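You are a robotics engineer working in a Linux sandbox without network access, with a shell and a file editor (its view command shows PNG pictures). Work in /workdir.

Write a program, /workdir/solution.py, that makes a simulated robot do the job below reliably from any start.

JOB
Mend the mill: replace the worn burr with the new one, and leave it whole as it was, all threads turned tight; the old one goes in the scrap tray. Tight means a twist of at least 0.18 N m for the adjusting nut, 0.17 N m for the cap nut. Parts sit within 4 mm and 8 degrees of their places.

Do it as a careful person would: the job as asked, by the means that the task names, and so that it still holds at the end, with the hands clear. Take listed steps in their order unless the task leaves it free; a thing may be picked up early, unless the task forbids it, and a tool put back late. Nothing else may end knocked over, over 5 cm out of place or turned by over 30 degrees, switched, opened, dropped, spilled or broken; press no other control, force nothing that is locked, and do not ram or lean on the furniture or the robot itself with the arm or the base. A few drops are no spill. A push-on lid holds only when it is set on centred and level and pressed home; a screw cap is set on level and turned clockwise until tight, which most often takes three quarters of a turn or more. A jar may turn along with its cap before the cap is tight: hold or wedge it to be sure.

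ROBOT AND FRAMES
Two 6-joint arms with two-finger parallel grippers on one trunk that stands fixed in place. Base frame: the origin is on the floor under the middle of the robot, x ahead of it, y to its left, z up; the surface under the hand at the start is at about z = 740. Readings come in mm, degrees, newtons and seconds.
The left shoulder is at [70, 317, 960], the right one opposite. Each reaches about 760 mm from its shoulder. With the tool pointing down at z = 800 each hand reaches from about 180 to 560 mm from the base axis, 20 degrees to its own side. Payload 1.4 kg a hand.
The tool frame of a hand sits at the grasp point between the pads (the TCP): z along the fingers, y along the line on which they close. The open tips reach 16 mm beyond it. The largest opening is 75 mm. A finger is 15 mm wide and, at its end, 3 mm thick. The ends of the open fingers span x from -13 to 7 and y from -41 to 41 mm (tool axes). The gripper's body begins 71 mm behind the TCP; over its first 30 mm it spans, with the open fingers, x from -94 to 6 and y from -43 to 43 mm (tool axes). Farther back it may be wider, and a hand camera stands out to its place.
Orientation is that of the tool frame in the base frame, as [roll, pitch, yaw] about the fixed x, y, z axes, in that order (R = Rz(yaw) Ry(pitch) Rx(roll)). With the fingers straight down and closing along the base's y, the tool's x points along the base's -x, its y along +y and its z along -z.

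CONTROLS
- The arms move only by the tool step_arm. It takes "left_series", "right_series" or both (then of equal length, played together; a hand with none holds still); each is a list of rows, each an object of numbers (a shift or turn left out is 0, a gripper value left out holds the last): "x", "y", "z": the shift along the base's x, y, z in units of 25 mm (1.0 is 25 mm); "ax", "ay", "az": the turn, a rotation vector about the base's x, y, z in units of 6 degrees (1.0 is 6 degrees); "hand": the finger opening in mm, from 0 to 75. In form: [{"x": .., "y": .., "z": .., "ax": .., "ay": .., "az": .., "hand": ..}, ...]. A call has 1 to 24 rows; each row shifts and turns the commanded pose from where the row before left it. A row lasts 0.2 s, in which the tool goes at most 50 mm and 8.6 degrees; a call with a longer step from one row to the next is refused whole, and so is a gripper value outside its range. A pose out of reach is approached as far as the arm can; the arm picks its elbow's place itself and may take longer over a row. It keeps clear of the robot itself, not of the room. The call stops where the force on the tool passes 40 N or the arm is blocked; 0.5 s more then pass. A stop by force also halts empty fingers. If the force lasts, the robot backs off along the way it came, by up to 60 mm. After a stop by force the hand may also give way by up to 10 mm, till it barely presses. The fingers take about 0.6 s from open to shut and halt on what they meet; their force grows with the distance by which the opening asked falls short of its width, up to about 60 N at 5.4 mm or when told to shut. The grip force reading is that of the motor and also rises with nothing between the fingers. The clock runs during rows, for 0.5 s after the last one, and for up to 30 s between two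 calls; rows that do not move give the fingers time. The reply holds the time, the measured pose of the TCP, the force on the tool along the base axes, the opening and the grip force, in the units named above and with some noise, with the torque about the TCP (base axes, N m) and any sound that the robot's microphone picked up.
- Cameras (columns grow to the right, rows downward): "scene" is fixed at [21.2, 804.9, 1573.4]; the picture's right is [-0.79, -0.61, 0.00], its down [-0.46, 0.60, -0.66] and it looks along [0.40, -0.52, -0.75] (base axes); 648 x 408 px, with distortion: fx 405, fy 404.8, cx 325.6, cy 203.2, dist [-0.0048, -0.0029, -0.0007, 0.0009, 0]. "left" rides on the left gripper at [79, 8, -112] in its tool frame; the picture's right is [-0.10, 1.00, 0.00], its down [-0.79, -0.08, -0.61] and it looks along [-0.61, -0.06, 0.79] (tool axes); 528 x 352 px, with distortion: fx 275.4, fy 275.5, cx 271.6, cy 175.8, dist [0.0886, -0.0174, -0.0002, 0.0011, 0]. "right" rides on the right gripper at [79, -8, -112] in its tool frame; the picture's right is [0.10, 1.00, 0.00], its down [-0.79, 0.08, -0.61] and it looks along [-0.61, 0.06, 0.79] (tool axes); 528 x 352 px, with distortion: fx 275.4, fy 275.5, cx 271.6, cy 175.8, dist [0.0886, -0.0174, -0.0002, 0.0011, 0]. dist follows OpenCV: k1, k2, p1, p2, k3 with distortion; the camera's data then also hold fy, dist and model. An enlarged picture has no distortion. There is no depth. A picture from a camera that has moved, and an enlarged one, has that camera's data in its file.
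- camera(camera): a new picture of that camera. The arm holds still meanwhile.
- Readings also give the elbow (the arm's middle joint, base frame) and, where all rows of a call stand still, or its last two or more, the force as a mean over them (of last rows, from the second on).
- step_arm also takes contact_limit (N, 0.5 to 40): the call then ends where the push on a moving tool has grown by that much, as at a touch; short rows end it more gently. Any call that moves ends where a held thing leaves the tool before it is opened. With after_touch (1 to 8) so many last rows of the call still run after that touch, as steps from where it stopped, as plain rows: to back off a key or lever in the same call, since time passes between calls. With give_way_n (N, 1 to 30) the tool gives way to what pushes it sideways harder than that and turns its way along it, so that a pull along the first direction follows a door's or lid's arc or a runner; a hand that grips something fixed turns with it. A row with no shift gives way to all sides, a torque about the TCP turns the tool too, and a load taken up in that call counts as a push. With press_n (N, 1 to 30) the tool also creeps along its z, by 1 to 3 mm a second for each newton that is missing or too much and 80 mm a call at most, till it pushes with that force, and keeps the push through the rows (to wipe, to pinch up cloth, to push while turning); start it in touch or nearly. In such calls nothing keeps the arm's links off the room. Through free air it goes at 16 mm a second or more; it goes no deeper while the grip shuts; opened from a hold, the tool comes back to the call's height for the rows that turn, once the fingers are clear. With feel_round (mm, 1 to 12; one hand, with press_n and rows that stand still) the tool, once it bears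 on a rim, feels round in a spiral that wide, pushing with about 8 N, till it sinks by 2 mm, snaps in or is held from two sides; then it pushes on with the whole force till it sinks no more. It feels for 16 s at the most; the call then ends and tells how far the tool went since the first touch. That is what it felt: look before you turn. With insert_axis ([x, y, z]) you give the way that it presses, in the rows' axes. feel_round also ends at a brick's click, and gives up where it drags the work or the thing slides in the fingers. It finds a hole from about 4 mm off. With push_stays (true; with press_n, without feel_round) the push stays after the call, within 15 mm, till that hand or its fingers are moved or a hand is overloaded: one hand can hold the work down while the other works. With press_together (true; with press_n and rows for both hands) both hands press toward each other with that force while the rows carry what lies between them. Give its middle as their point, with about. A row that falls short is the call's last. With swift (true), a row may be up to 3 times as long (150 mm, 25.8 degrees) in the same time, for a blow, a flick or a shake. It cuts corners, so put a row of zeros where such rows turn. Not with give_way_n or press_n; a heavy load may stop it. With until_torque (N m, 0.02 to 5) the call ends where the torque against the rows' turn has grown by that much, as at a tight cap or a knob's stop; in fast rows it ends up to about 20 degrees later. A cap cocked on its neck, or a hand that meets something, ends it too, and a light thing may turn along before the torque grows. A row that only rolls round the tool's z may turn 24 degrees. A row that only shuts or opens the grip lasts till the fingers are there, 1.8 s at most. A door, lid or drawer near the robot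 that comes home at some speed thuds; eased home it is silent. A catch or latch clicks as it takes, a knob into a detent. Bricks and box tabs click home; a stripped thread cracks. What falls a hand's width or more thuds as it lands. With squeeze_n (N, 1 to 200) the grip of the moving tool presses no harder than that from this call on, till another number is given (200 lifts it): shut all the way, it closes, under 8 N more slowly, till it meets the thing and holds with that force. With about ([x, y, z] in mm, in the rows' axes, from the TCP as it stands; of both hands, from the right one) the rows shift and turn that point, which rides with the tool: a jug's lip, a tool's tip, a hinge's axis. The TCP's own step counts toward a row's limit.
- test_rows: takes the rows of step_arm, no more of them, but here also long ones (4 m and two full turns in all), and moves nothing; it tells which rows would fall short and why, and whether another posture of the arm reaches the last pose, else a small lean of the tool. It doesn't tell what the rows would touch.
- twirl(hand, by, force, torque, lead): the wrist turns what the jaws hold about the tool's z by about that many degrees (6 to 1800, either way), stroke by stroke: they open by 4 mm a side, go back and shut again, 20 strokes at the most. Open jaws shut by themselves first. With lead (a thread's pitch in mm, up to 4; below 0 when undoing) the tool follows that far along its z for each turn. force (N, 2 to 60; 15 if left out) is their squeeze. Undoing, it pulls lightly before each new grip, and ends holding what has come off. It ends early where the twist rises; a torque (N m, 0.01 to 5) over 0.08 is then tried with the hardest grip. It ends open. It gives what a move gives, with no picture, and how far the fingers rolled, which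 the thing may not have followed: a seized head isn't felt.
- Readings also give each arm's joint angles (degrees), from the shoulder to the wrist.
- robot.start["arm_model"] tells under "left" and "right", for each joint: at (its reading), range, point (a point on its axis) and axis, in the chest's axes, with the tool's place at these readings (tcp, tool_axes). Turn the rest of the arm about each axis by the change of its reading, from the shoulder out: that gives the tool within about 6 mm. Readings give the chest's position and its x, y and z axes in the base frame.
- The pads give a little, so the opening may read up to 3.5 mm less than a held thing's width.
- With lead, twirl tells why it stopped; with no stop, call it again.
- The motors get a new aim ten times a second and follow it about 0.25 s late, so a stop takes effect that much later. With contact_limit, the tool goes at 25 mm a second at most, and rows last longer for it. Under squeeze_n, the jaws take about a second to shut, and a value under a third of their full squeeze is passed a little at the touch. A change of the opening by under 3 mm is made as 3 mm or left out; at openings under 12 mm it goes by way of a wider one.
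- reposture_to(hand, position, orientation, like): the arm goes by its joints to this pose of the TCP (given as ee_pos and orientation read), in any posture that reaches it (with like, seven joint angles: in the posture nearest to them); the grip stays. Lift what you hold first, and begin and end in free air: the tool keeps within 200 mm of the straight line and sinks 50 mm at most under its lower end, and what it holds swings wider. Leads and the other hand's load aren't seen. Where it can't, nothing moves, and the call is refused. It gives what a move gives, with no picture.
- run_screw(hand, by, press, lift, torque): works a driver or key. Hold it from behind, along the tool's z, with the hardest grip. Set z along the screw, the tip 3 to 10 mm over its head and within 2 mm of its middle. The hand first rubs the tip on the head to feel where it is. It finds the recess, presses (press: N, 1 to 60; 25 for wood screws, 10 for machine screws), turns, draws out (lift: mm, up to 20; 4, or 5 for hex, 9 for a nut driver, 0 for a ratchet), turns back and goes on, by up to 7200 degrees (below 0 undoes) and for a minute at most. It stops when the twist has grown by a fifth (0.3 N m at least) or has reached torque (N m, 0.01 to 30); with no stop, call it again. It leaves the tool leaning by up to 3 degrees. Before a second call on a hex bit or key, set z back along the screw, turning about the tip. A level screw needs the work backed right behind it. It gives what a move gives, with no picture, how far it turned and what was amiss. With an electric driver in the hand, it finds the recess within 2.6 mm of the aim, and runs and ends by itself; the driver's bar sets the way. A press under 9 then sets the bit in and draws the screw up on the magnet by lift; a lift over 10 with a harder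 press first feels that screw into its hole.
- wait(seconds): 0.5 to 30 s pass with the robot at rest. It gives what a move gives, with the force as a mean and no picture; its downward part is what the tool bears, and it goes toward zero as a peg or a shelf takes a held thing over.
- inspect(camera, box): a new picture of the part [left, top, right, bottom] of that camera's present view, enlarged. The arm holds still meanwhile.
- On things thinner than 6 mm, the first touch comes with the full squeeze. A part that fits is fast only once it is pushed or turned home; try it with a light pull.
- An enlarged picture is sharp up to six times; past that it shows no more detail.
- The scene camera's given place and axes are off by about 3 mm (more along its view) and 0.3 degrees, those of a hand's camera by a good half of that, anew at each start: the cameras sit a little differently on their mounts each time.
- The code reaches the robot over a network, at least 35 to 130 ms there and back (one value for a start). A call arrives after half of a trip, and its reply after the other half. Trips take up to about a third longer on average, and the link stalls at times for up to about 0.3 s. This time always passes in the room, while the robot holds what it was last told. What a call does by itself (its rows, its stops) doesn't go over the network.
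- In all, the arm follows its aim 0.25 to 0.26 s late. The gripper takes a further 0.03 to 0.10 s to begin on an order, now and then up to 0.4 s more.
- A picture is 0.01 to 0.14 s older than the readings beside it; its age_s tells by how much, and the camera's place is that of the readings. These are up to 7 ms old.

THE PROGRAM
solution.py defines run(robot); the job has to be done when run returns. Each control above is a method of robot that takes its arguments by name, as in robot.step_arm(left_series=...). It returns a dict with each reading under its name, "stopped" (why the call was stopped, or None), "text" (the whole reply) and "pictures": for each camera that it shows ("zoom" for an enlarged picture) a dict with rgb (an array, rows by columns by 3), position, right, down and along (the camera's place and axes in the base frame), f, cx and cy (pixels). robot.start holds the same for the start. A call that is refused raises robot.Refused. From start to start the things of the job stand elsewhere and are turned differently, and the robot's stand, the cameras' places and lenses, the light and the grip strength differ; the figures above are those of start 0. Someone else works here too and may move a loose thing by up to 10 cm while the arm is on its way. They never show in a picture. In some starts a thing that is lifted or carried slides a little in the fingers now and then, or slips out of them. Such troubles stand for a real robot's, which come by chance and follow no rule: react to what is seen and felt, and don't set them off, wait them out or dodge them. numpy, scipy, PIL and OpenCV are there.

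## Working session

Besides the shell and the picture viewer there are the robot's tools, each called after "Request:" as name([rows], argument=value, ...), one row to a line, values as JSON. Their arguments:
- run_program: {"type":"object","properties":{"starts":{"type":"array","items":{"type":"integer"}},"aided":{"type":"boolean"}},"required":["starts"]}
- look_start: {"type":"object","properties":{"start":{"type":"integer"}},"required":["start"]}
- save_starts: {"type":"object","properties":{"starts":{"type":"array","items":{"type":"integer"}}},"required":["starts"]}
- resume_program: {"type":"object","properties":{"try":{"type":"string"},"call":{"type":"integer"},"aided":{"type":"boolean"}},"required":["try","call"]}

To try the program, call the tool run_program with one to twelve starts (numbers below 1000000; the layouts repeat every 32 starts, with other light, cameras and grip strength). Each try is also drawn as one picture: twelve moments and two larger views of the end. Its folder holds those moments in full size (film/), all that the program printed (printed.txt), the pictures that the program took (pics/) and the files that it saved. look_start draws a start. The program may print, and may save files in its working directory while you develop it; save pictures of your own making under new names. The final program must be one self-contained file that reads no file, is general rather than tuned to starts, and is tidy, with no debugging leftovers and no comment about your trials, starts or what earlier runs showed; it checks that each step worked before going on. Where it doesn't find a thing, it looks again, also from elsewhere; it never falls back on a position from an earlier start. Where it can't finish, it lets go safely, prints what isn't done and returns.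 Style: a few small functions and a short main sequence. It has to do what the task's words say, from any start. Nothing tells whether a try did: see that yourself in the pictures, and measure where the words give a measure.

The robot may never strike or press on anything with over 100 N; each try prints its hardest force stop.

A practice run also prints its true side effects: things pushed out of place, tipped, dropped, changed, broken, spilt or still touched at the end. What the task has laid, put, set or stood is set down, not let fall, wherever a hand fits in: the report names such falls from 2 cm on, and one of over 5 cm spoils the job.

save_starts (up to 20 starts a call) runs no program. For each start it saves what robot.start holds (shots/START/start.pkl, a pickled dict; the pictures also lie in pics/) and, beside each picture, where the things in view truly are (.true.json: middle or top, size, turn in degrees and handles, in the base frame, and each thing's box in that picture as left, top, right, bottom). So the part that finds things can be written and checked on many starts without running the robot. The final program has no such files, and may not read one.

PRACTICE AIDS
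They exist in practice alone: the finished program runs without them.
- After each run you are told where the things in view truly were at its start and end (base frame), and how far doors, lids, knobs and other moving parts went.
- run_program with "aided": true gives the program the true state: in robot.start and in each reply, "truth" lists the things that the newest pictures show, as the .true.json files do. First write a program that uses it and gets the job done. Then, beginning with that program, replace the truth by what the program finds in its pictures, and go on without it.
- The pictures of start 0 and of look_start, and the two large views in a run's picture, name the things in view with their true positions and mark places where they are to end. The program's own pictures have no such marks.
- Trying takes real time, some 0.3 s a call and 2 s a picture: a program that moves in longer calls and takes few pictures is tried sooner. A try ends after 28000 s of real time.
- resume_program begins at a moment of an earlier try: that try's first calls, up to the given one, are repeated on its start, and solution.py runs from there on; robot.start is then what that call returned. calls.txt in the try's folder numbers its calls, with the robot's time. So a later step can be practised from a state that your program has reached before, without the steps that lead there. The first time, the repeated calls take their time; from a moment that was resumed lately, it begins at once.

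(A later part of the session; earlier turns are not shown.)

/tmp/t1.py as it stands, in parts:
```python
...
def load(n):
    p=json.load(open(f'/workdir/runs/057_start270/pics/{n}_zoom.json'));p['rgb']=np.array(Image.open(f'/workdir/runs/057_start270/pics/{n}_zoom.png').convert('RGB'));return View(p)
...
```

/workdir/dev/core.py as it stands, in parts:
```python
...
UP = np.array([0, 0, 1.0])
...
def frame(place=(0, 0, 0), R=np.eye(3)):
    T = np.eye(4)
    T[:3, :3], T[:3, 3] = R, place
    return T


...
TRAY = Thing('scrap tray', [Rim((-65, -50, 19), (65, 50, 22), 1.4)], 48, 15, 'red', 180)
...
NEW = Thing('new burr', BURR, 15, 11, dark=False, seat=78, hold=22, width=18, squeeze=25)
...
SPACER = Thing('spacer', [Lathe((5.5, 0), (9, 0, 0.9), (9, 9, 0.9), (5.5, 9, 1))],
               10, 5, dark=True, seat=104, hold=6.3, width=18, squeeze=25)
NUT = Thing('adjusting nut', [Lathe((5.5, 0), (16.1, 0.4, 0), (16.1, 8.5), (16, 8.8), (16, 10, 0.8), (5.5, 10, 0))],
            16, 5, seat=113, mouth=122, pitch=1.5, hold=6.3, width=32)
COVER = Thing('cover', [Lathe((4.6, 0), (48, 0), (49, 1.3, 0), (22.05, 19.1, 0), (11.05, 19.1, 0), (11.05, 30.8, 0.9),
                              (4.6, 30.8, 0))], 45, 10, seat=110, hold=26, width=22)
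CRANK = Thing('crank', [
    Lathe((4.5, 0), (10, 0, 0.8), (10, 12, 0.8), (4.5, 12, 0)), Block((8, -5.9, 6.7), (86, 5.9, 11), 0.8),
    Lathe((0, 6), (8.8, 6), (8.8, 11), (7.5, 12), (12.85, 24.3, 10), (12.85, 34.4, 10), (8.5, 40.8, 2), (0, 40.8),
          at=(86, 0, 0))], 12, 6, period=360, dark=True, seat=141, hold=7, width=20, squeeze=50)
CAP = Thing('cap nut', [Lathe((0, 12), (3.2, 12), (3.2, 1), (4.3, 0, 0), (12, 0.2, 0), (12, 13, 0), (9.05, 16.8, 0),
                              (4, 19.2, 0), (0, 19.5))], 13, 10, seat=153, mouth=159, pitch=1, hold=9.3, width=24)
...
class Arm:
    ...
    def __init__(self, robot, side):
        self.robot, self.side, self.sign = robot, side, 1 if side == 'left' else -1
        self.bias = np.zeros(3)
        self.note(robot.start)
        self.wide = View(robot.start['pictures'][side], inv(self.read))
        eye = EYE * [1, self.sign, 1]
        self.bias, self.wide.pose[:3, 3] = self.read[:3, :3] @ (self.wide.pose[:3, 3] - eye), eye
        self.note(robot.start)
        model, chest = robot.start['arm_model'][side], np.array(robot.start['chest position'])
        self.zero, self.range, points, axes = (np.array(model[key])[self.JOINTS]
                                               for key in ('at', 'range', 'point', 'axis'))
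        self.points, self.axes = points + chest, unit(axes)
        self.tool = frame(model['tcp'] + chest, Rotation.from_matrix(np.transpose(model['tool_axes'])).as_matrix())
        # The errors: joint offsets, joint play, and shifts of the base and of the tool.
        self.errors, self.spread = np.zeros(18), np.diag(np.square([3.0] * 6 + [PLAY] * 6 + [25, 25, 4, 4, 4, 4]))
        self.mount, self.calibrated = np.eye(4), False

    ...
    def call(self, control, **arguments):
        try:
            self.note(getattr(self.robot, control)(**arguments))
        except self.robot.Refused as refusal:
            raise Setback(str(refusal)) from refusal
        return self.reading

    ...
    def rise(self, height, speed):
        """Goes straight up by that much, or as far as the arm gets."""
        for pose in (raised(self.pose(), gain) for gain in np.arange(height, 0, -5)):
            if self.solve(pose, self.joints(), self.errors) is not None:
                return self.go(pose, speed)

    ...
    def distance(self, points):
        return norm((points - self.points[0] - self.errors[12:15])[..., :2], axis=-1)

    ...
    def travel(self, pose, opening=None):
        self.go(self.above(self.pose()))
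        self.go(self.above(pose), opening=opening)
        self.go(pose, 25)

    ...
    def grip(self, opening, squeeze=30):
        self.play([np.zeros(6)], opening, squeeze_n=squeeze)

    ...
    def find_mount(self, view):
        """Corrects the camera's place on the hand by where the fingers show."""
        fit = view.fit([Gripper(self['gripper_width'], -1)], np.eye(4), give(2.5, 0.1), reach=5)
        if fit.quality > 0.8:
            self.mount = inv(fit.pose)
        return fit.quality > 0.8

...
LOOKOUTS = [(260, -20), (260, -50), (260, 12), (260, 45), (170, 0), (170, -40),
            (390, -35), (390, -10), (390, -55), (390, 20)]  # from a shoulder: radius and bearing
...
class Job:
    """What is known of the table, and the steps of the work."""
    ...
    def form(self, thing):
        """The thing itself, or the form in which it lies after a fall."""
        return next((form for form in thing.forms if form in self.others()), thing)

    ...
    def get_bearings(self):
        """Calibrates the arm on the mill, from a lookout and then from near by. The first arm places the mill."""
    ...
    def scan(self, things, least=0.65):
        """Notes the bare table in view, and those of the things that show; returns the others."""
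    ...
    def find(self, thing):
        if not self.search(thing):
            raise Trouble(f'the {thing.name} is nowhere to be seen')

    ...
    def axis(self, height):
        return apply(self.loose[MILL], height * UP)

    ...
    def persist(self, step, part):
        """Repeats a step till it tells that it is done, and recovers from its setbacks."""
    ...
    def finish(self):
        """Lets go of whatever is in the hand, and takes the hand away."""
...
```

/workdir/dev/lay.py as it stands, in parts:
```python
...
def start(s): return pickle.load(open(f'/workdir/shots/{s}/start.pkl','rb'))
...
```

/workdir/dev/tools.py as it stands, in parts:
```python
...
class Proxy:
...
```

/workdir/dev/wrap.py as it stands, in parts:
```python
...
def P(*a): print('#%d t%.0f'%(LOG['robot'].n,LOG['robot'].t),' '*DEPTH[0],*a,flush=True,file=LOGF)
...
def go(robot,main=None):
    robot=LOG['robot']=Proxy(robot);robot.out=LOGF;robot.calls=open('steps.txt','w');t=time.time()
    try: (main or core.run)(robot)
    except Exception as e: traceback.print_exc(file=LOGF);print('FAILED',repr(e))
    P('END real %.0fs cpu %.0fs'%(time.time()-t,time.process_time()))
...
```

```bash
cd /workdir; sed -n 1090,1463p solution.py; diff <(cat solution.py) runs/062_start280/solution.py | head -120
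```

```text
    def close_on(self, part, squeeze):
        self.arm.grip(0, squeeze)
        self.feel_grip(part)

    def approach(self, part, source, grasp):
        """Brings the open fingers down round a part, and sees where exactly that is."""
        arm, on_mill = self.arm, part in self.stack
        if not part.period:
            self.note(part, source, self.stack if on_mill else self.loose)
        hover = raised(self.pose(part) @ grasp, self.lift(source))
        if self.beside_mill(source):
            arm.travel(between(hover, arm.above(hover), 2)[0], part.width + 14)
            self.sight_mill()
            arm.go(hover, 15)
        else:
            arm.travel(hover, part.width + 14)
        if self.on_mill(source):
            self.sight_mill()
        elif self.measure(part, 8, needed=False) is None:
            self.measure(part, 18)
        arm.go(raised(self.pose(part) @ grasp, 20), 15, within=2)
        arm.go(self.pose(part) @ grasp, 6, within=1.5)
        self.measure(part, 2, needed=not self.beside_mill(source))

    def take(self, part, source, grasp):
        """Pinches a part and lifts it clear; a nut is unscrewed first."""
        arm, on_mill = self.arm, part in self.stack
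        if on_mill and part is CRANK:
            self.swing_crank(yaw_of(source), 6)
        self.approach(part, source, grasp)
        if on_mill and part.pitch:
            return self.unscrew(part, yaw_of(source), grasp)
        for higher in (0, 1.5, 3):
            arm.go(raised(self.pose(part) @ grasp, higher), 6, within=0.8)
            self.close_on(part, part.squeeze)
            if self.draw_up(part):
                return
            arm.grip(part.width + 14)
        raise Setback(f'the {part.name} does not come off by itself')

    def has_risen(self, part, height):
        """Whether a part in the mill shows about that much above its seat, rather than on it."""
        pose = self.pose(part)
        view = self.look(apply(pose, part.hold), part.radius + 20, part)
        fit = view.recognise(part.shapes, [pose, raised(pose, height)], give(1.5, 0.4, 0.01), part.middle, 2)
        return fit.quality > 0.55 and (fit.pose - pose)[2, 3] > 0.7 * height

    def comes_alone(self, part, line):
        """Draws the held part a little way up the shaft; goes back if it sticks or takes the one under it along."""
        height, lag = self.slide(part, line, 6, 10)
        if lag:
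            self.ease(-0.7 * lag)
            return False
        if UNDER.get(part) in self.stack and self.has_risen(UNDER[part], height):
            self.slide(part, line, -5, 2)
            return False
        return True

    def draw_up(self, part):
        """Lifts the pinched part clear; tells whether it came."""
        pose, on_mill = self.pose(part), part in self.stack
        line = upright(pose[:3, 3], yaw_of(pose))
        self.note(part, pose, self.held)
        if on_mill:
            if not self.comes_alone(part, line):
                self.note(part, pose, self.stack)
                return False
            self.slide(part, line, 10, self.lift(line) - 8)
        self.arm.go(raised(line, self.lift(line)) @ inv(self.held[part]), 6)
        self.check_grip(part)
        return True

    def let_go(self, part, where):
        pose = self.pose(part)
        self.arm.grip(part.width + 14)
        self.note(part, upright(pose[:3, 3], yaw_of(pose)), where)
        self.arm.rise(self.lift(pose), 10)

    def hover(self, part, target):
        self.arm.travel(raised(target, 40) @ inv(self.held[part]))
        self.feel_grip(part)

    def lower(self, part, target, askew=False):
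        """Lowers the held part till it bears on the table or the tray, and lets go. Askew, it may bear early."""
        leeway, firmness = (32, 10) if askew else (14, 13)
        self.arm.go(raised(target, leeway + 6) @ inv(self.held[part]), 8)
        height, lag = self.slide(part, target, -5, -30, firmness)
        if height > leeway or not lag:
            self.bare[norm(GRID - target[:3, 3], axis=-1) < 20] = False
            raise Setback(f'the {part.name} does not come to stand')
        self.ease(lag)
        self.let_go(part, self.loose)

    def set_down(self, part, target):
        self.hover(part, target)
        self.check_grip(part)
        self.lower(part, target)
        self.measure(part, 4)

    def check_tray(self, point):
        """Makes sure that the tray, and no bare table, lies all round a point."""
        view = self.look(point, 60, TRAY)
        ring = np.vstack([circle(point, 21), circle(point, 26)])
        ring, masks = view.pixels(ring[view.shows(ring)]), view.masks()
        if len(ring) < 10 or share(masks['bare'], ring) > 0.15 or share(masks['red'], ring) < 0.15:
            raise Setback('the scrap tray is not where it was')

    def put_in_tray(self, part, target):
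        self.hover(part, target)
        self.check_grip(part)
        self.check_tray(target[:3, 3])
        self.lower(part, target)
        self.measure(part, 4)
        self.check_tray(self.pose(part)[:3, 3])

    def tip_up(self, part):
        """Takes a fallen part and lets it down with the wrist tipped, so that it rolls toward upright."""
        form = self.form(part)
        arm, grasp, tipped, source, target = self.plan_tipping(form)
        self.use(arm)
        self.take(form, source, grasp)
        arm.go(arm.above(arm.pose()))
        self.held[form] = inv(tipped)
        self.hover(form, target)
        self.lower(form, target, askew=True)
        self.find(part)
        if form is UPTURNED and ON_EDGE in self.loose:  # its faces look alike, but the tipping tells which is which
            pose, underside = self.loose[ON_EDGE], (target @ tipped @ inv(grasp))[:3, 2]
            self.loose[ON_EDGE] = turned(pose, 180 * (pose[:3, 0] @ underside > 0), pose[:3, 3])

    def put_on(self, part, target):
        """Threads the held part on the shaft and lowers it to its seat; a nut is screwed down."""
        line = turned(target, SPAN * bool(part.pitch), target[:3, 3])
        tip, bottom = TIP - part.seat, part.mouth - part.seat
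        self.arm.travel(raised(line, tip + 15) @ inv(self.held[part]))
        for nudge in ((0, 0, 0), (0, 0, 0), (1, 0, 0), (-1, 0, 0)):
            self.arm.go(raised(line, tip + 15) @ inv(self.held[part]), 6)
            if not (self.sight_mill() and self.check_grip(part)):
                raise Setback(f'the {part.name} cannot be aimed at the shaft')
            self.arm.go(raised(line, tip + 6) @ inv(self.held[part]), 4, within=1)
            self.sight_mill()
            self.arm.go(raised(line, tip + 2) @ frame(nudge) @ inv(self.held[part]), 3, within=0.6)
            height, lag = self.slide(part, line, -5, bottom - 7)
            if lag and height < bottom + 2.5 and norm((self.pose(part) - line)[:2, 3]) < 3:
                break
            self.ease(lag)
            self.slide(part, line, 10, tip)
        else:
            raise Setback(f'the {part.name} does not go on the shaft')
        if part.pitch:
            return self.screw(part, yaw_of(target))
        self.ease(0.8 * lag)
        self.let_go(part, self.stack)
        self.note(part, line @ SAG if part is CRANK else line, self.stack)
        if self.measure(part, 2) > 3:
            raise Setback(f'the {part.name} is not down on its seat')

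    # ------------------------------------------------------------ turning

    def regrip(self, nut, yaw, grasp, squeeze, look=False):
        """Opens the fingers, takes the hand round to that yaw and pinches the nut again."""
        self.arm.grip(nut.width + 11)
        self.note(nut, upright(self.axis(self.stack[nut][2, 3]), yaw), self.stack)
        if look:
            self.arm.go(raised(self.pose(nut) @ grasp, 1))
            self.measure(nut, 1.5)
            self.note(nut, upright(self.axis(np.clip(self.stack[nut][2, 3], nut.seat, nut.mouth)), yaw), self.stack)
        self.arm.go(self.pose(nut) @ grasp, within=1)
        self.close_on(nut, squeeze)

    def axis(self, height):
        return apply(self.loose[MILL], height * UP)

    def twist(self, nut, by, press=0, **options):
        """Turns the pinched nut along its thread; tells whether a rise in the torque stopped it."""
        self.ease(-press)
        done, stopped = self.arm.circle(by, self.axis(0), by / 360 * nut.pitch, **options)
        self.stack[nut][2, 3] += done / 360 * nut.pitch
        self.note(nut, turned(self.pose(nut), done, self.axis(0)), self.stack)
        return bool(stopped)

    def unscrew(self, nut, yaw, grasp):
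        """Undoes a nut stroke by stroke and lifts it off; one that has slipped back on the shaft may need no stroke."""
        for stroke in range(45):
            self.regrip(nut, yaw - SPAN, grasp, 200 if stroke % 6 == 0 else 35, look=stroke % 6 == 5)
            height = self.stack[nut][2, 3]
            slipped = stroke == 0 and height > nut.mouth - 1
            stopped = slipped or self.twist(nut, 2 * SPAN, until_torque=5 if height < nut.seat + 1 else 0.25)
            if self.stack[nut][2, 3] > nut.mouth - (1 if stopped else 0.1 * nut.pitch):
                self.stack[nut][2, 3] = nut.mouth
                if self.draw_up(nut):
                    if nut is CAP:
                        self.stack[CRANK] = upright(CRANK.seat * UP, yaw_of(self.stack[CRANK])) @ SAG
                    return
        raise Trouble(f'the {nut.name} does not come off')

    def screw(self, nut, yaw):
        """Runs the held nut down from the start of its thread to its seat."""
        grasp, drag = pinch(nut.hold, 0, lean_of(self.arm.pose())), []
        self.note(nut, upright(self.axis(nut.mouth), yaw + SPAN), self.stack)
        self.twist(nut, -2 * SPAN)
        self.ease(8)
        for stroke in range(45):
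            self.regrip(nut, yaw + SPAN, grasp, 30, look=stroke % 6 == 3)
            press = 7 * (stroke < 4 or self.stack[nut][2, 3] > nut.mouth - nut.pitch)
            stopped = self.twist(nut, -2 * SPAN, press, until_torque=0.15)
            if not stopped:
                drag.append(self.arm['wrist_torque'][2])
                self.ease(press)
            if self.stack[nut][2, 3] < nut.seat + (1 if stopped else -0.5):
                self.drag = np.median(drag)
                return self.let_go(nut, self.stack)
        raise Setback(f'the {nut.name} does not run down its thread')

    def seize(self, nut, aside):
        """Comes down on a nut in the mill and pinches it hard, the hand turned aside by that much."""
        _, grasp, source, *_ = self.plan(nut, MILL)
        self.approach(nut, source, grasp)
        self.regrip(nut, yaw_of(source) + aside, grasp, 200)

    def swing_crank(self, yaw, within):
        """Turns the loose crank by its knob till it points that way."""
        arm = self.arm
        for _ in range(7):
            by = self.crank_error(yaw)
            if abs(by) < within:
                return
            by, knob = np.clip(by, -60, 60), apply(self.pose(CRANK), KNOB)
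            hands = (pinch(knob, arm.bearing(knob) - by / 2, lean) for lean in (15, 20, 25, 30, 35, 40, 45))
            hand = next((hand for hand in hands if all(arm.reaches(raised(turned(hand, k * by, self.axis(0)), 45))
                                                       for k in (0, 1))), None)
            if hand is None:
                break
            arm.travel(raised(hand, 45), 44)
            self.sight_mill()
            arm.go(hand, 8, within=1.5)
            arm.grip(0, 10)
            arm.circle(by, self.axis(0), 2 * (CAP not in self.stack))
            arm.grip(44)
            arm.rise(40, 10)
        raise Setback('the crank does not turn to where it should point')

    # ------------------------------------------------------------ whole steps

    def empty_hand(self, form):
        """Sets down what the fingers still hold, or notes where it was lost; opens them and draws them clear."""
        self.arm.call('wait', seconds=1)
        if form in self.held:
            pose = self.pose(form)
            if abs(self.arm['gripper_width'] - form.width + 1) < 4:
                self.arm.rise(self.lift(pose), 6)
                target = self.destination(self.arm, form, inv(self.held[form]))
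                if target is None:
                    raise Trouble(f'there is no room to set the {form.name} down')
                self.hover(form, target)
                return self.lower(form, target, askew=True)
            if self.on_mill(pose) and form.seat:
                self.note(form, upright(self.axis(form.mouth), yaw_of(pose)), self.stack)
            else:
                self.note(form, upright([*pose[:2, 3], TABLE], yaw_of(pose)), self.loose)
        self.arm.grip(np.clip(self.arm['gripper_width'], form.width + 14, 75))
        self.arm.rise(min(TABLE + TIP + 30 - self.arm.pose()[2, 3], 50), 10)

    def recover(self, part):
        """Empties the hand after a setback, and finds the part and where it belongs again."""
        self.empty_hand(self.form(part))
        if part not in self.stack:
            self.find(part)
        elif not (self.shows_on_mill(part) or self.shows_in_hopper(part)):
            self.search(part)
        if part is WORN:
            self.find(TRAY)
        self.use(self.arms[0])
        if not self.visit_mill():
            self.find(MILL)

    def carry(self, part, goal):
        """Takes a part to its goal (None for anywhere on the table) or a step nearer; tells whether it is there."""
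        if self.form(part) is not part:
            return self.tip_up(part)
        arm, grasp, source, target, reached = self.plan(part, goal)
        self.use(arm)
        self.take(part, source, grasp)
        {MILL: self.put_on, TRAY: self.put_in_tray, None: self.set_down}[reached](part, target)
        return reached is goal

    def examine(self, crank):
        """Notes which way the crank points."""
        self.crank_yaw = -self.crank_error(yaw_of(self.loose[MILL]))
        return crank in self.stack

    def remove(self, part):
        return self.carry(part, None)

    def scrap(self, part):
        return self.carry(part, TRAY)

    def fit(self, part):
        return self.carry(part, MILL)

    def point(self, crank):
        """Turns the crank, while it is loose, to about where it pointed at first."""
        self.swing_crank(self.crank_home(), 15)
        return crank in self.stack

    def tighten(self, nut):
        """Turns a nut on in small steps till the torque, less the joints' own drag, stands well above what tight means.
        Tells whether it got so far, and is on its seat."""
        self.seize(nut, SPAN)
        start, torques = self.arm.pose(), [0]
        for row in self.arm.rows(turned(start, -by, self.axis(0)) for by in range(3, 2 * SPAN, 3)):
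            self.arm.play([row, np.zeros(6), np.zeros(6)])
            torques.append(self.arm['wrist_torque'][2] - self.drag)
            if np.mean(torques[-2:]) > 0.3:
                break
        self.let_go(nut, self.stack)
        self.measure(nut, 2)
        return np.convolve(torques, [0.5, 0.5]).max() > 0.25 and self.stack[nut][2, 3] < nut.seat + 1.5

    def lock(self, cap):
        """Tightens the cap nut with the crank pointing as at first. Running down, the nut drags the crank along."""
        if abs(self.crank_error(self.crank_home())) > 4:
            self.seize(cap, -25)
            self.twist(cap, 50)
            self.let_go(cap, self.stack)
            self.swing_crank(self.crank_home(), 2.5)
        return self.tighten(cap) and abs(self.crank_error(self.crank_home())) < 5

    def persist(self, step, part):
        """Repeats a step till it tells that it is done, and recovers from its setbacks."""
        upset, setbacks, self.variant = False, 0, 0
        for _ in range(20):
            try:
                if upset:
                    self.recover(part)
                upset = False
                if step(part):
                    return
            except Setback as setback:
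                print(f'Another go: {setback}.')
                upset, setbacks = True, setbacks + 1
                self.variant = setbacks % 3
                if setbacks > 8:
                    break
        raise Trouble(f'the {part.name} resists all goes')

    def finish(self):
        """Lets go of whatever is in the hand, and takes the hand away."""
        try:
            self.empty_hand(next(iter(self.held), NUT))
            self.arm.travel(self.arm.lookout(*REST))
        except Trouble as trouble:
            print(f'Letting go where the hand is: {trouble}.')
            self.arm.play([np.r_[-12 * UP, 0, 0, 0]] * 24 * len(self.held), contact_limit=10)
            self.arm.grip(75)
            self.arm.play([np.r_[20 * UP, 0, 0, 0]] * 4)


def run(robot):
    job = Job(robot)
    steps = [(job.examine, CRANK),
             (job.remove, CAP), (job.remove, CRANK), (job.remove, COVER), (job.remove, NUT), (job.remove, SPACER),
             (job.scrap, WORN), (job.fit, NEW),
             (job.fit, SPACER), (job.fit, NUT), (job.tighten, NUT), (job.fit, COVER),
             (job.fit, CRANK), (job.point, CRANK), (job.fit, CAP), (job.lock, CAP)]
    try:
        job.survey()
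        while steps:
            job.persist(*steps[0])
            del steps[0]
    except Trouble as trouble:
        print(f'Stopped: {trouble}. Not done:', ', '.join(f'{step.__name__} the {part.name}' for step, part in steps))
    job.finish()
1,1462c1,18
< """Replaces the worn burr of a coffee mill.
< 
< Things are found by fitting their shapes to the edges in the hand cameras' pictures. The mill is also the landmark
< on which each arm learns how far its readings are off. Every step is checked by sight or by feel; after a setback
< the part is looked for again, stood up if it fell over, and the step is repeated. Units are mm, degrees and N.
< """
< from collections import namedtuple
< from itertools import product
< 
< import cv2
< import numpy as np
< from numpy.linalg import inv, norm
< from scipy.ndimage import binary_erosion, distance_transform_edt
< from scipy.spatial import cKDTree
< from scipy.spatial.transform import Rotation
< 
< UP = np.array([0, 0, 1.0])
< TABLE = 740.0
< GRID = np.stack(np.meshgrid(np.arange(120, 800, 4), np.arange(-700, 760, 4), TABLE), -1)[:, :, 0]  # places on the table
< PINCH = np.array([-0.5, 0, 12])  # where the fingertips take a part, in the tool frame
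< PLAY = 0.2  # degrees by which a joint's error changes from one pose to another
< EYE = np.array([79, 7.6, -112.7])  # the left hand's camera, in the tool frame
< 
< 
< class Trouble(Exception):
<     """The job cannot go on."""
< 
< 
< class Setback(Trouble):
<     """A step did not work out, and is worth another go."""
< 
< 
< # ---------------------------------------------------------------- geometry
< 
< def turn(vector):
<     return cv2.Rodrigues(np.radians(np.array(vector, float)))[0]
< 
< 
< def turn_of(R):
<     return np.degrees(Rotation.from_matrix(R).as_rotvec())
< 
< 
< def frame(place=(0, 0, 0), R=np.eye(3)):
<     T = np.eye(4)
<     T[:3, :3], T[:3, 3] = R, place
<     return T
< 
< 
< def apply(T, points):
<     return np.asarray(points, float) @ T[:3, :3].T + T[:3, 3]
< 
< 
< def unit(v):
<     return v / np.maximum(norm(v, axis=-1, keepdims=True), 1e-9)
< 
< 
< def difference(A, B):
<     """The shift and the turn that take pose B to pose A."""
<     return np.r_[A[:3, 3] - B[:3, 3], turn_of(A[:3, :3] @ B[:3, :3].T)]
< 
< 
< def raised(T, height):
<     return frame(height * UP) @ T
< 
< 
< def wrap(angle):
<     return (angle + 180) % 360 - 180
< 
< 
< def yaw_of(T):
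<     return np.degrees(np.arctan2(T[1, 0], T[0, 0]))
< 
< 
< def upright(place, yaw):
<     return frame(place, turn(yaw * UP))
< 
< 
< def turned(T, by, about):
<     """The pose turned round the vertical through a point."""
<     return upright(about, by) @ frame(-about) @ T
< 
< 
< def circle(point, radius):
<     return point + np.array([turn(angle * UP) @ [radius, 0, 0] for angle in range(0, 360, 10)])
< 
< 
< def between(A, B, count):
<     """Poses of the hand that take its fingertips straight from A to B."""
<     start = A @ frame(PINCH)
<     return [frame(start[:3, 3] + w[:3], turn(w[3:]) @ start[:3, :3]) @ frame(-PINCH)
<             for w in np.linspace(0, difference(B @ frame(PINCH), start), count + 1)[1:]]
< 
< 
< def pinch(point, heading, lean):
<     """The hand's pose with its fingertips at a point, leaning ahead from straight down."""
<     R = turn(heading * UP) @ turn([0, 180 - lean, 0])
<     return frame(point - R @ PINCH, R)
< 
< 
< def lean_of(hand):
<     return np.degrees(np.arcsin(-hand[2, 0]))
< 
< 
< # ---------------------------------------------------------------- shapes
< 
< def line(a, b, gap):
<     count = max(2, int(norm(b - a) / gap))
<     return a + np.linspace(0.08, 0.92, count)[:, None] * (b - a), np.tile(unit(b - a), (count, 1))
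< 
< 
< class Lathe:
<     """A turned body. Its section runs counter-clockwise through corners (radius, z, rounding);
<     a corner given without a rounding shows no edge."""
< 
<     def __init__(self, *corners, at=(0, 0, 0)):
<         self.at, self.corners = np.array(at, float), np.array([c[:2] for c in corners], float)
<         self.foot = self.corners[:, 1].min()
<         normals = unit(np.roll(self.corners, -1, 0) - self.corners)[:, ::-1] * [1, -1]
<         self.rings, section = [], []
```

```bash
cd /workdir; tail -c 3500 runs/062_start280/solution.py; echo; head -c 1500 runs/062_start280/solution.py; grep -n "LIMIT" runs/062_start280/solution.py | cut -c1-200; for d in runs/062_*; do echo $d; tail -3 $d/calls.txt | cut -c1-200; tail -5 $d/printed.txt | cut -c1-200; done
```

```text
import sys;sys.path.insert(0,'/workdir/dev')
from wrap import *
import wrap as W
W.checkpoint=lambda j,tag: P('STEP',tag)
W.dump=lambda *a: None
Proxy.LIMIT=640
def tt(j,*a): P('TRUTH',(j.arm.robot.truth.get('adjusting nut') or {}).get('tilt'),'believed',j.form(NUT).name)
after(Job,'tip_up',tt)
def main(robot):
    job=Job(robot);job.survey()
    for st in [(job.examine, CRANK),(job.remove, CAP), (job.remove, CRANK), (job.remove, COVER),(job.remove,NUT)]: job.persist(*st)
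    job.find(NUT);tt(job)
    job.loose[UPTURNED]=job.loose.pop(job.form(NUT))
    job.tip_up(NUT)
    if job.form(NUT) is not NUT: job.tip_up(NUT)
    P('TOPPLED')
    job.persist(job.fit,NUT);tt(job)
    job.persist(job.tighten,NUT)
    job.finish()
def run(robot): go(robot,main)

import sys;sys.path.insert(0,'/workdir/dev')
from wrap import *
import wrap as W
W.checkpoint=lambda j,tag: P('STEP',tag)
W.dump=lambda *a: None
Proxy.LIMIT=640
def tt(j,*a): P('TRUTH',(j.arm.robot.truth.get('adjusting nut') or {}).get('tilt'),'believed',j.form(NUT).name)
after(Job,'tip_up',tt)
def main(robot):
    job=Job(robot);job.survey()
    for st in [(job.examine, CRANK),(job.remove, CAP), (job.remove, CRANK), (job.remove, COVER),(job.remove,NUT)]: job.persist(*st)
    job.find(NUT);tt(job)
    job.loose[UPTURNED]=job.loose.pop(job.form(NUT))
    job.tip_up(NUT)
    if job.form(NUT) is not NUT: job.tip_up(NUT)
    P('TOPPLED')
    job.persist(job.fit,NUT);tt(job)
    job.persist(job.tighten,NUT)
    job.finish()
def run(robot): go(robot,main)
6:Proxy.LIMIT=640
runs/062_start257
449 652.2 s step_arm
450 653.4 s step_arm
451 657.4 s step_arm
FAILED RuntimeError('dev time limit')
runs/062_start265
424 601.7 s step_arm
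425 602.5 s step_arm
426 604.0 s step_arm
FAILED RuntimeError('dev time limit')
runs/062_start280
441 632.4 s step_arm
442 636.4 s step_arm
443 637.4 s step_arm
FAILED RuntimeError('dev time limit')
```

```bash
cd /workdir; cat dev/wrap.py | head -120; cat dev/mk.sh; wc -l runs/061_start280/calls.txt; grep -n wait runs/061_start280/calls.txt | cut -c1-160; cat runs/061_start280/printed.txt
```

```text
"""dev wrapper: logs what core does"""
import sys,time,pickle,traceback;sys.path.insert(0,'/workdir/dev')
import core;from core import *;import tools;from tools import Proxy,draw
import numpy as np
hook=tools.hook;hook(core)
LOG=dict(robot=None,views=[],job=None)
NAMES={MILL:'coffee mill',NEW:'burr',WORN:'worn burr',SPACER:'spacer sleeve',NUT:'adjusting nut',COVER:'copper hopper cover',CRANK:'crank handle',CAP:'cap nut',TRAY:'scrap'}
def nm(shapes):
    if isinstance(shapes[0],Gripper): return 'grip'
    for t in NAMES:
        for k,f in enumerate(t.forms):
            if shapes is f.shapes: return (t.name.split()[-1] if t not in(CAP,) else 'cap')+(str(k) if k else '')
    return 'mill'
DEPTH=[0]
LOGF=open('log.txt','a')
def P(*a): print('#%d t%.0f'%(LOG['robot'].n,LOG['robot'].t),' '*DEPTH[0],*a,flush=True,file=LOGF)
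ofit=View.fit;orec=View.recognise;INREC=[0]
def keep(v,name,f):
    k=len(LOG['views']);LOG['views'].append(1)
    im=draw(v,1.5);cv2.putText(im,f"#{LOG['robot'].n} {name} q{f.quality:.2f}",(5,25),0,.8,(0,255,255),2)
    cv2.imwrite(f"v{LOG['robot'].n:04d}_{k:03d}_{name}.jpg",im)
    P('see',name,'q%.2f'%f.quality,f.change.round(1),'n',len(v.all[-1]['u']) if v.all else 0)
def dump(kind,v,shapes,a,k,f):
    a=[None if hasattr(x,"__next__") else x for x in a]
    pickle.dump((kind,nm(shapes),LOG['robot'].n,v.picture,v.pose,v.screens,shapes,a,k,tuple(f),dict(LOG['robot'].truth)),FITF);FITF.flush()
FITF=open('fits.pkl','ab')
def spy(name,tag):
    old=getattr(View,name)
    def g(s,shapes,*a,**k):
        INREC[0]+=1
        try: f=old(s,shapes,*a,**k)
        finally: INREC[0]-=1
        if name=='fit' and s.last: s.last['fit']=f
        if not INREC[0]:
            s.all=[L for L in getattr(s,'all',[]) if L.get('fit') is f]
            keep(s,nm(shapes)+tag,f);dump(name,s,shapes,a,k,f)
        return f
    setattr(View,name,g)
spy('fit','F');spy('recognise','');spy('refine','C')
def short(x):
    if isinstance(x,Thing): return x.name
    if isinstance(x,Arm): return x.side
    if isinstance(x,dict): return '{}'
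    if isinstance(x,np.ndarray) and x.shape==(4,4): return f'{x[:3,3].round(1)}y{yaw_of(x):.0f}t{np.degrees(np.arccos(min(1,abs(x[2,2])))):.0f}'
    if isinstance(x,(tuple,list)): return '('+', '.join(map(short,x))+')'
    if isinstance(x,(float,np.floating)): return '%.2f'%x
    return str(x)
def trace(cls,name,state=False):
    old=getattr(cls,name)
    def f(s,*a,**k):
        if cls is Job: LOG['job']=s
        P(name,*map(short,a),*[f'{n}={short(v)}' for n,v in k.items()]);DEPTH[0]+=1
        try: r=old(s,*a,**k)
        finally: DEPTH[0]-=1
        A=s.arm if cls is Job else s
        if r is not None or state: P('=>',short(r),*([ 'F',A['contact_force'],A['wrist_torque'],'w',A['gripper_width']] if state else []))
        return r
    f.__name__=name;setattr(cls,name,f)
for n in 'survey crank_error seize lock search tip_up plan_tipping check_tray empty_hand get_bearings plan take draw_up put_in_tray let_go set_down put_on unscrew screw tighten swing_crank recover carry'.split():
    if hasattr(Job,n): trace(Job,n)
for n in 'slide twist close_on'.split(): trace(Job,n,True)
ocal=Arm.calibrate
def cal(s,*a,**k):
    r=ocal(s,*a,**k)
    if r and s.maha>4: P('maha %.1f'%s.maha)
    return r
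Arm.calibrate=cal
THINGS=[f for t in NAMES for f in t.forms]
class Pk(pickle.Pickler):
    def persistent_id(s,o):
        if isinstance(o,Thing): return THINGS.index(o)
        if isinstance(o,Proxy): return 'robot'
class Un(pickle.Unpickler):
    def persistent_load(s,i): return LOG['robot'] if i=='robot' else THINGS[i]
def checkpoint(job,tag):
    r=LOG['robot'];P('CHECKPOINT',r.all,tag)
    with open(f'ck{r.all}.pkl','wb') as f: Pk(f).dump((job,r.n,r.all,r.truth))
def restore(path):
    job,n,al,tr=Un(open(path,'rb')).load();r=LOG['robot'];r.n,r.all,r.truth=n,al,tr;LOG['job']=job
    return job
def before(cls,name,fn):
    old=getattr(cls,name)
    def f(s,*a,**k):
        fn(s,*a,**k);return old(s,*a,**k)
    f.__name__=name;setattr(cls,name,f)
def after(cls,name,fn):
    old=getattr(cls,name)
    def f(s,*a,**k):
        r=old(s,*a,**k);fn(s,*a,**k);return r
    f.__name__=name;setattr(cls,name,f)
before(Job,'persist',lambda j,st,p: checkpoint(j,st.__name__+' '+p.name))
before(Job,'recover',lambda j,p: checkpoint(j,'recover '+p.name))
def crank_truth(j,nut,*a,**k):
    if nut is CAP and j.crank_yaw is not None and NEW in j.stack:
        r=LOG['robot'];r.camera(camera='scene');t=r.truth
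        if 'crank handle' in t: P('TRUTH crank',t['crank handle']['yaw'],t['crank handle']['tilt'],'cap z',t['cap nut']['foot_top_z'],'mill',t['coffee mill']['yaw'])
def watch_crank():
    for n in('twist','tighten'): after(Job,n,crank_truth)
    before(Job,'screw',crank_truth)
def go(robot,main=None):
    robot=LOG['robot']=Proxy(robot);robot.out=LOGF;robot.calls=open('steps.txt','w');t=time.time()
    try: (main or core.run)(robot)
    except Exception as e: traceback.print_exc(file=LOGF);print('FAILED',repr(e))
    P('END real %.0fs cpu %.0fs'%(time.time()-t,time.process_time()))
def tilt_truth(j,part):
    r=LOG['robot'];t=r.truth.get(NAMES[part]);P('TRUTH',part.name,t and (t['centre'],t['tilt']),'seen as',part.forms.index(j.form(part)))
def topple(j,part,k):
    """experiment: let a part fall over"""
    pose=j.pose(part)
    hold,heads=(KNOB,(90,-90)) if part is CRANK else (part.hold,(0,))
    for (first,last),arm,h in product([(42,-30),(35,-30)] if k%2==0 else [(-20,48),(-10,48),(0,48),(42,-30)],j.arms,heads):
        grasp=pinch(hold,h,first);src=j.stance(arm,part,pose,grasp,10,yaw_of(pose) if part is CRANK else None,True)
        if src is None: continue
        tipped=pinch(hold,h,last);tg=j.destination(arm,part,tipped,None,arm)
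        if tg is not None: break
    else: return P('NO TOPPLE')
    j.use(arm);w=part.width
    if part is CRANK: part.width=26
    try:
        j.take(part,src,grasp);arm.go(arm.above(arm.pose()));j.held[part]=inv(tipped)
#!/bin/bash
# builds the self-contained solution from the draft
grep -v -E "^\s+self\.(last|maha) = " /workdir/dev/core.py > /workdir/solution.py; python3 -m pyflakes /workdir/solution.py 2>/dev/null; python3 -c "import ast;ast.parse(open('/workdir/solution.py').read())"; wc -l /workdir/solution.py
1923 runs/061_start280/calls.txt
812:812 1094.0 s wait
839:839 1128.6 s wait
1001:1001 1295.0 s wait
1178:1178 1482.5 s wait
1357:1357 1673.5 s wait
1538:1538 1864.5 s wait
1709:1709 2048.7 s wait
1756:1756 2103.8 s wait
1901:1901 2260.5 s wait
Another go: the adjusting nut is not where it should be.
Another go: stopped in row 5 (left hand): the held thing left the tool; the commanded pose is now the measured one.
Another go: the adjusting nut does not go on the shaft.
Another go: the adjusting nut does not go on the shaft.
Another go: the adjusting nut does not go on the shaft.
Another go: the adjusting nut does not go on the shaft.
Another go: the adjusting nut does not go on the shaft.
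Another go: stopped in row 7 (left hand): the held thing left the tool; the commanded pose is now the measured one.
Another go: the adjusting nut does not go on the shaft.
Stopped: the adjusting nut resists all goes. Not done: fit the adjusting nut, tighten the adjusting nut, fit the cover, fit the crank, point the crank, fit the cap nut, lock the cap nut
```

```bash
cd /workdir; grep -n "class Proxy" -A45 dev/tools.py; ls shots | tr '\n' ' '; sed -n 830,842p runs/061_start280/calls.txt; ls runs/061_start280 | head -20
```

```text
19:class Proxy:
20-    LIMIT=3600
21-    """robot wrapper: keeps truth, lets a resumed run have the layout's start"""
22-    def __init__(s,robot,shot=None):
23-        s.T0=time.time();s.robot=robot;s.start=robot.start;s.truth={};s.n=0;s.all=0;s.last=None;s.t=0;s.out=sys.stdout;s.calls=None
24-        if shot is not None: s.start=pickle.load(open(f'/workdir/shots/{shot}/start.pkl','rb'))
25-    def __getattr__(s,name):
26-        if name=='Refused': return s.robot.Refused
27-        def f(**k):
28-            if time.time()-s.T0>s.LIMIT: raise RuntimeError('dev time limit')
29-            r=getattr(s.robot,name)(**k);s.n+=name!='test_rows';s.all+=1;s.last=r;s.t=r.get('time',s.t)
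30-            for t in r.get('truth') or []: s.truth[t['name']]=t
31-            if s.calls and name!='test_rows':
32-                for sd in('left','right'):
33-                    if sd+'_series' in k:
34-                        d=np.sum([[w.get(c,0) for c in('x','y','z','ax','ay','az')] for w in k[sd+'_series']],0)*np.repeat([25,6],3)
35-                        print(s.n,'%.0f'%s.t,sd[0],len(k[sd+'_series']),d.round(1),'->',*[np.array(r[sd+'_'+c]) for c in('ee_pos','orientation','contact_force','wrist_torque','gripper_width')],file=s.calls,flush=True)
36-            if r.get('stopped'): print('   STOP',r['stopped'][:110],file=s.out)
37-            ex=[l for l in r['text'].split('\n') if any(w in l.lower() for w in('sound','heard','click','thud','crack'))]
38-            if ex: print('   SOUND',ex,file=s.out)
39-            return r
40-        return f
41-    def tr(s,n):
42-        t=s.truth.get(n);return t and (t['centre'],t['yaw'],t['tilt'],t['foot_top_z'])
43-def show(A,n=''):
44-    print(n,'#%d'%A.robot.n,A.pose()[:3,3],'F',A['contact_force'],A['wrist_torque'],'w',A['gripper_width'],A['finger_force'])
45-def sheet(V,out='/tmp/m.png',cols=3,w=640):
46-    a=[cv2.resize(draw(v),(w,w*2//3),interpolation=cv2.INTER_AREA) for v in V]
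47-    while len(a)%cols:a.append(a[0]*0)
48-    cv2.imwrite(out,np.vstack([np.hstack(a[i:i+cols]) for i in range(0,len(a),cols)]))
49-def boot(robot,core,side='left',shot=14,M=None,errors=None):
50-    robot=Proxy(robot,shot);A=core.Arm(robot,side);A.find_mount(A.wide);A.call('wait',seconds=.5)
51-    A.errors[:]=[-1.65,-0.05,0.76,0.35,-4.06,0.54,0,0,0,0,0,0,2.78,4.25,0.47,-0.31,-1.7,-1.2];A.spread[:6,:6]*=.01;A.spread[12:,12:]*=.1
52-    return robot,A
0 1 10 11 12 13 14 15 16 17 18 19 2 20 204 21 215 216 22 23 24 25 26 27 28 29 3 30 31 4 5 6 7 8 9 830 1118.2 s step_arm
831 1118.3 s inspect
832 1119.4 s step_arm
833 1120.2 s step_arm
834 1121.0 s step_arm
835 1122.4 s step_arm
836 1124.5 s step_arm
837 1124.6 s inspect
838 1127.0 s step_arm
839 1128.6 s wait
840 1129.8 s step_arm
841 1130.7 s step_arm
842 1133.5 s step_arm
calls.txt
film
film.png
pics
printed.txt
solution.py
```

Request:
save_starts(starts=[280])

```text
shots/280: start.pkl, pics/000_scene.true.json, pics/000_right.true.json, pics/000_left.true.json
```

```bash
cd /workdir; cat > solution.py <<'E'
import sys;sys.path.insert(0,'/workdir/dev')
from wrap import *
import wrap as W
W.checkpoint=lambda j,tag: P('STEP',tag)
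W.dump=lambda *a: None
Proxy.LIMIT=800
def main(robot):
    now=robot.start
    robot.start=pickle.load(open('/workdir/shots/280/start.pkl','rb'))
    job=Job(robot)
    job.stack={part: frame(part.seat*UP) for part in (NEW,SPACER)}
    for arm in job.arms:
        arm.find_mount(arm.wide);arm.call('wait',seconds=.5)
    arm=job.arm
    arm.grip(50);arm.rise(50,10)
    job.get_bearings();job.arms=[arm]
    P('calibrated',arm.calibrated,arm.distance(job.axis(0)))
    missing=[CRANK,COVER,CAP,TRAY]
    for lookout in LOOKOUTS[:5]:
        arm.travel(arm.lookout(*lookout),0);missing=job.scan(missing)
    P('missing',[m.name for m in missing])
    job.find(NUT);P('FORM',job.form(NUT).name)
    job.persist(job.fit,NUT)
    job.persist(job.tighten,NUT)
    job.finish()
def run(robot): go(robot,main)
E
python3 - <<'E'
import json
for t in json.load(open('/workdir/shots/280/pics/000_scene.true.json'))['things'] if isinstance(json.load(open('/workdir/shots/280/pics/000_scene.true.json')),dict) else json.load(open('/workdir/shots/280/pics/000_scene.true.json')): print(t.get('name'),t.get('centre'))
E
ls runs/061_start280/pics | awk -F_ '$1>825 && $1<900' | grep png | tr '\n' ' '
```

```text
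coffee mill [388.0, 48.0, 822.0]
grounds drawer [372.0, 44.0, 772.0]
burr [549.0, 52.0, 753.0]
copper hopper cover [388.0, 48.0, 865.0]
crank handle [399.0, 5.0, 901.0]
cap nut [388.0, 48.0, 903.0]
scrap None
scrap tray [460.0, -141.0, 751.0]
828_zoom.png 831_zoom.png 835_zoom.png 840_zoom.png 841_zoom.png 844_zoom.png 865_zoom.png 866_zoom.png 870_zoom.png 871_zoom.png 878_zoom.png 879_left.png 880_zoom.png 885_zoom.png 889_zoom.png 892_zoom.png 898_zoom.png 
```

Request:
resume_program(try="061_start280", call=839)

```text
start 280: the program ran to its end; ended at 1767 s after 468 calls; force stops 0; side effects: none; picture: runs/064_start280/film.png
truly, at the start (base frame, mm): coffee mill middle [388.0, 48.0, 822.0], turned -76.0 degrees; grounds drawer middle [372.0, 44.0, 772.0], turned -76.0 degrees; burr middle [549.0, 52.0, 753.0], turned -146.0 degrees; copper hopper cover middle [388.0, 48.0, 865.0], turned -76.0 degrees; crank handle middle [399.0, 5.0, 901.0], turned -76.0 degrees; cap nut middle [388.0, 48.0, 903.0], turned -76.0 degrees; scrap top [460.0, -141.0, 744.0], turned 94.0 degrees; scrap tray middle [460.0, -141.0, 751.0], turned 94.0 degrees
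truly, at the end (base frame, mm): coffee mill middle [387.0, 48.0, 822.0], turned -75.0 degrees; grounds drawer middle [372.0, 44.0, 772.0], turned -76.0 degrees; grinding ring middle [387.0, 48.0, 824.0], turned -76.0 degrees; burr middle [387.0, 48.0, 831.0], turned -137.0 degrees; spacer sleeve middle [387.0, 47.0, 848.0], turned -76.0 degrees; copper hopper cover middle [382.0, 482.0, 755.0], turned -14.0 degrees; crank handle middle [435.0, 385.0, 760.0], turned 11.0 degrees; adjusting nut middle [387.0, 48.0, 858.0], turned 134.0 degrees; cap nut middle [394.0, 265.0, 750.0], turned -79.0 degrees; worn burr middle [454.0, -143.0, 757.0], turned -122.0 degrees; scrap top [461.0, -141.0, 744.0], turned 94.0 degrees
Another go: the upturned adjusting nut is not in the fingers.
```

```bash
cd /workdir; cp solution.py dev/exp_064.py; bash dev/mk.sh; awk 'length>120' solution.py; grep -E "STEP|FORM|tip_up|plan_tipping|missing|calibrated|END|STOP|SOUND|recover|tighten|close_on" -A1 runs/064_start280/log.txt | cut -c1-170 | head -90
```

```text
1463 /workdir/solution.py
#14 t1145  calibrated True 421.5113496146394
#18 t1149  see millC q0.73 [ 2.5  1.3  0.4  0.6  0.7 -0.3] n 415
--
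#63 t1212  missing []
#63 t1212  search adjusting nut
--
#86 t1232  FORM upturned adjusting nut
#86 t1232  STEP fit adjusting nut
#86 t1232  carry adjusting nut mill
#86 t1232   tip_up adjusting nut
#86 t1232    plan_tipping upturned adjusting nut
#86 t1232    => (left, [ 9.1 -0.  15.8]y-0t47, [-5.6  0.  18.6]y-0t30, [330.7 370.7 740. ]y-167t0, [312. 196. 740.]y-174t0)
--
#102 t1266     close_on upturned adjusting nut 30
#103 t1268  STEP recover adjusting nut
#103 t1268  recover adjusting nut
#103 t1268   empty_hand upturned adjusting nut
--
#116 t1283   tip_up adjusting nut
#116 t1283    plan_tipping upturned adjusting nut
#116 t1283    => (left, [ 9.1 -0.  15.8]y-0t47, [-5.6  0.  18.6]y-0t30, [343.9 371.5 740. ]y-137t0, [312. 228. 740.]y167t0)
--
#133 t1302     close_on upturned adjusting nut 30
#134 t1304     => None F [-1.1  1.1  1.1] [0.05 0.01 0.03] w 30.0
--
#157 t1330   tip_up adjusting nut
#157 t1330    plan_tipping fallen adjusting nut
#157 t1330    => (left, [ 8.1 -0.  25. ]y-0t40, [-5.6  0.  26.7]y-0t30, [306.1 230.5 740. ]y167t0, [296. 260. 740.]y147t0)
--
#166 t1360     close_on fallen adjusting nut 30
#167 t1361     => None F [-1.2 -0.4  1.7] [ 0.04 -0.05  0.02] w 30.4
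--
#208 t1406    close_on adjusting nut 30
#209 t1408    => None F [-2.3  0.3  8.4] [ 0.06 -0.1  -0.03] w 31.2
--
#243 t1447     close_on adjusting nut 30
#244 t1448     => None F [ 1.6 -0.9  1.3] [0.12 0.12 0.01] w 30.4
--
#250 t1459     close_on adjusting nut 30
#251 t1461     => None F [0.8 0.6 0.2] [-0.06 -0.01  0.  ] w 30.8
--
#262 t1476     close_on adjusting nut 30
#263 t1477     => None F [ 1.1 -1.3  0.4] [ 0.    0.   -0.03] w 31.2
--
#274 t1492     close_on adjusting nut 30
#275 t1494     => None F [ 0.1 -0.8 -0.8] [ 0.03  0.07 -0.01] w 30.8
--
#283 t1507     close_on adjusting nut 30
#284 t1508     => None F [-2.4  2.1 -0.9] [0.   0.   0.01] w 30.4
--
#290 t1520     close_on adjusting nut 30
#291 t1522     => None F [ 2.1 -1.3  0.4] [ 0.   -0.01 -0.04] w 30.8
--
#296 t1532     close_on adjusting nut 30
#297 t1534     => None F [-1.3  2.   0.4] [ 0.03  0.07 -0.02] w 30.8
--
#302 t1545     close_on adjusting nut 30
#303 t1546     => None F [-0.4  1.7  1.3] [-0.05  0.05 -0.02] w 30.4
--
#308 t1557     close_on adjusting nut 30
#309 t1558     => None F [-0.2 -0.5  0.6] [0.08 0.07 0.  ] w 30.8
--
#315 t1569     close_on adjusting nut 30
#316 t1571     => None F [1.3 0.4 0.9] [-0.05 -0.01  0.06] w 30.8
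--
#325 t1585     close_on adjusting nut 30
#326 t1586     => None F [ 2.  -1.6 -0.2] [ 0.05  0.1  -0.01] w 30.4
--
#335 t1601     close_on adjusting nut 30
#336 t1602     => None F [-2.2  1.3 -0.3] [-0.08 -0.03 -0.03] w 30.8
--
#341 t1613     close_on adjusting nut 30
#342 t1615     => None F [ 6.6 -4.2  0.4] [-0.01  0.08 -0.08] w 30.8
--
#347 t1625     close_on adjusting nut 30
#348 t1627     => None F [-2.5  2.8 -0.1] [-0.21 -0.1  -0.05] w 30.4
--
#355 t1640     close_on adjusting nut 30
#356 t1641     => None F [-0.1  0.7  0.1] [-0.03  0.04  0.01] w 30.8
--
#363 t1653     close_on adjusting nut 30
#364 t1654     => None F [-0.5  0.4  1. ] [-0.02  0.04 -0.05] w 30.8
--
#371 t1667     close_on adjusting nut 30
#372 t1668     => None F [ 1.2 -0.5 -0.4] [-0.11 -0.06 -0.03] w 30.0
--
#378 t1680     close_on adjusting nut 30
#379 t1681     => None F [ 1.6 -2.   1.8] [0.09 0.11 0.03] w 30.8
--
#384 t1692     close_on adjusting nut 30
```

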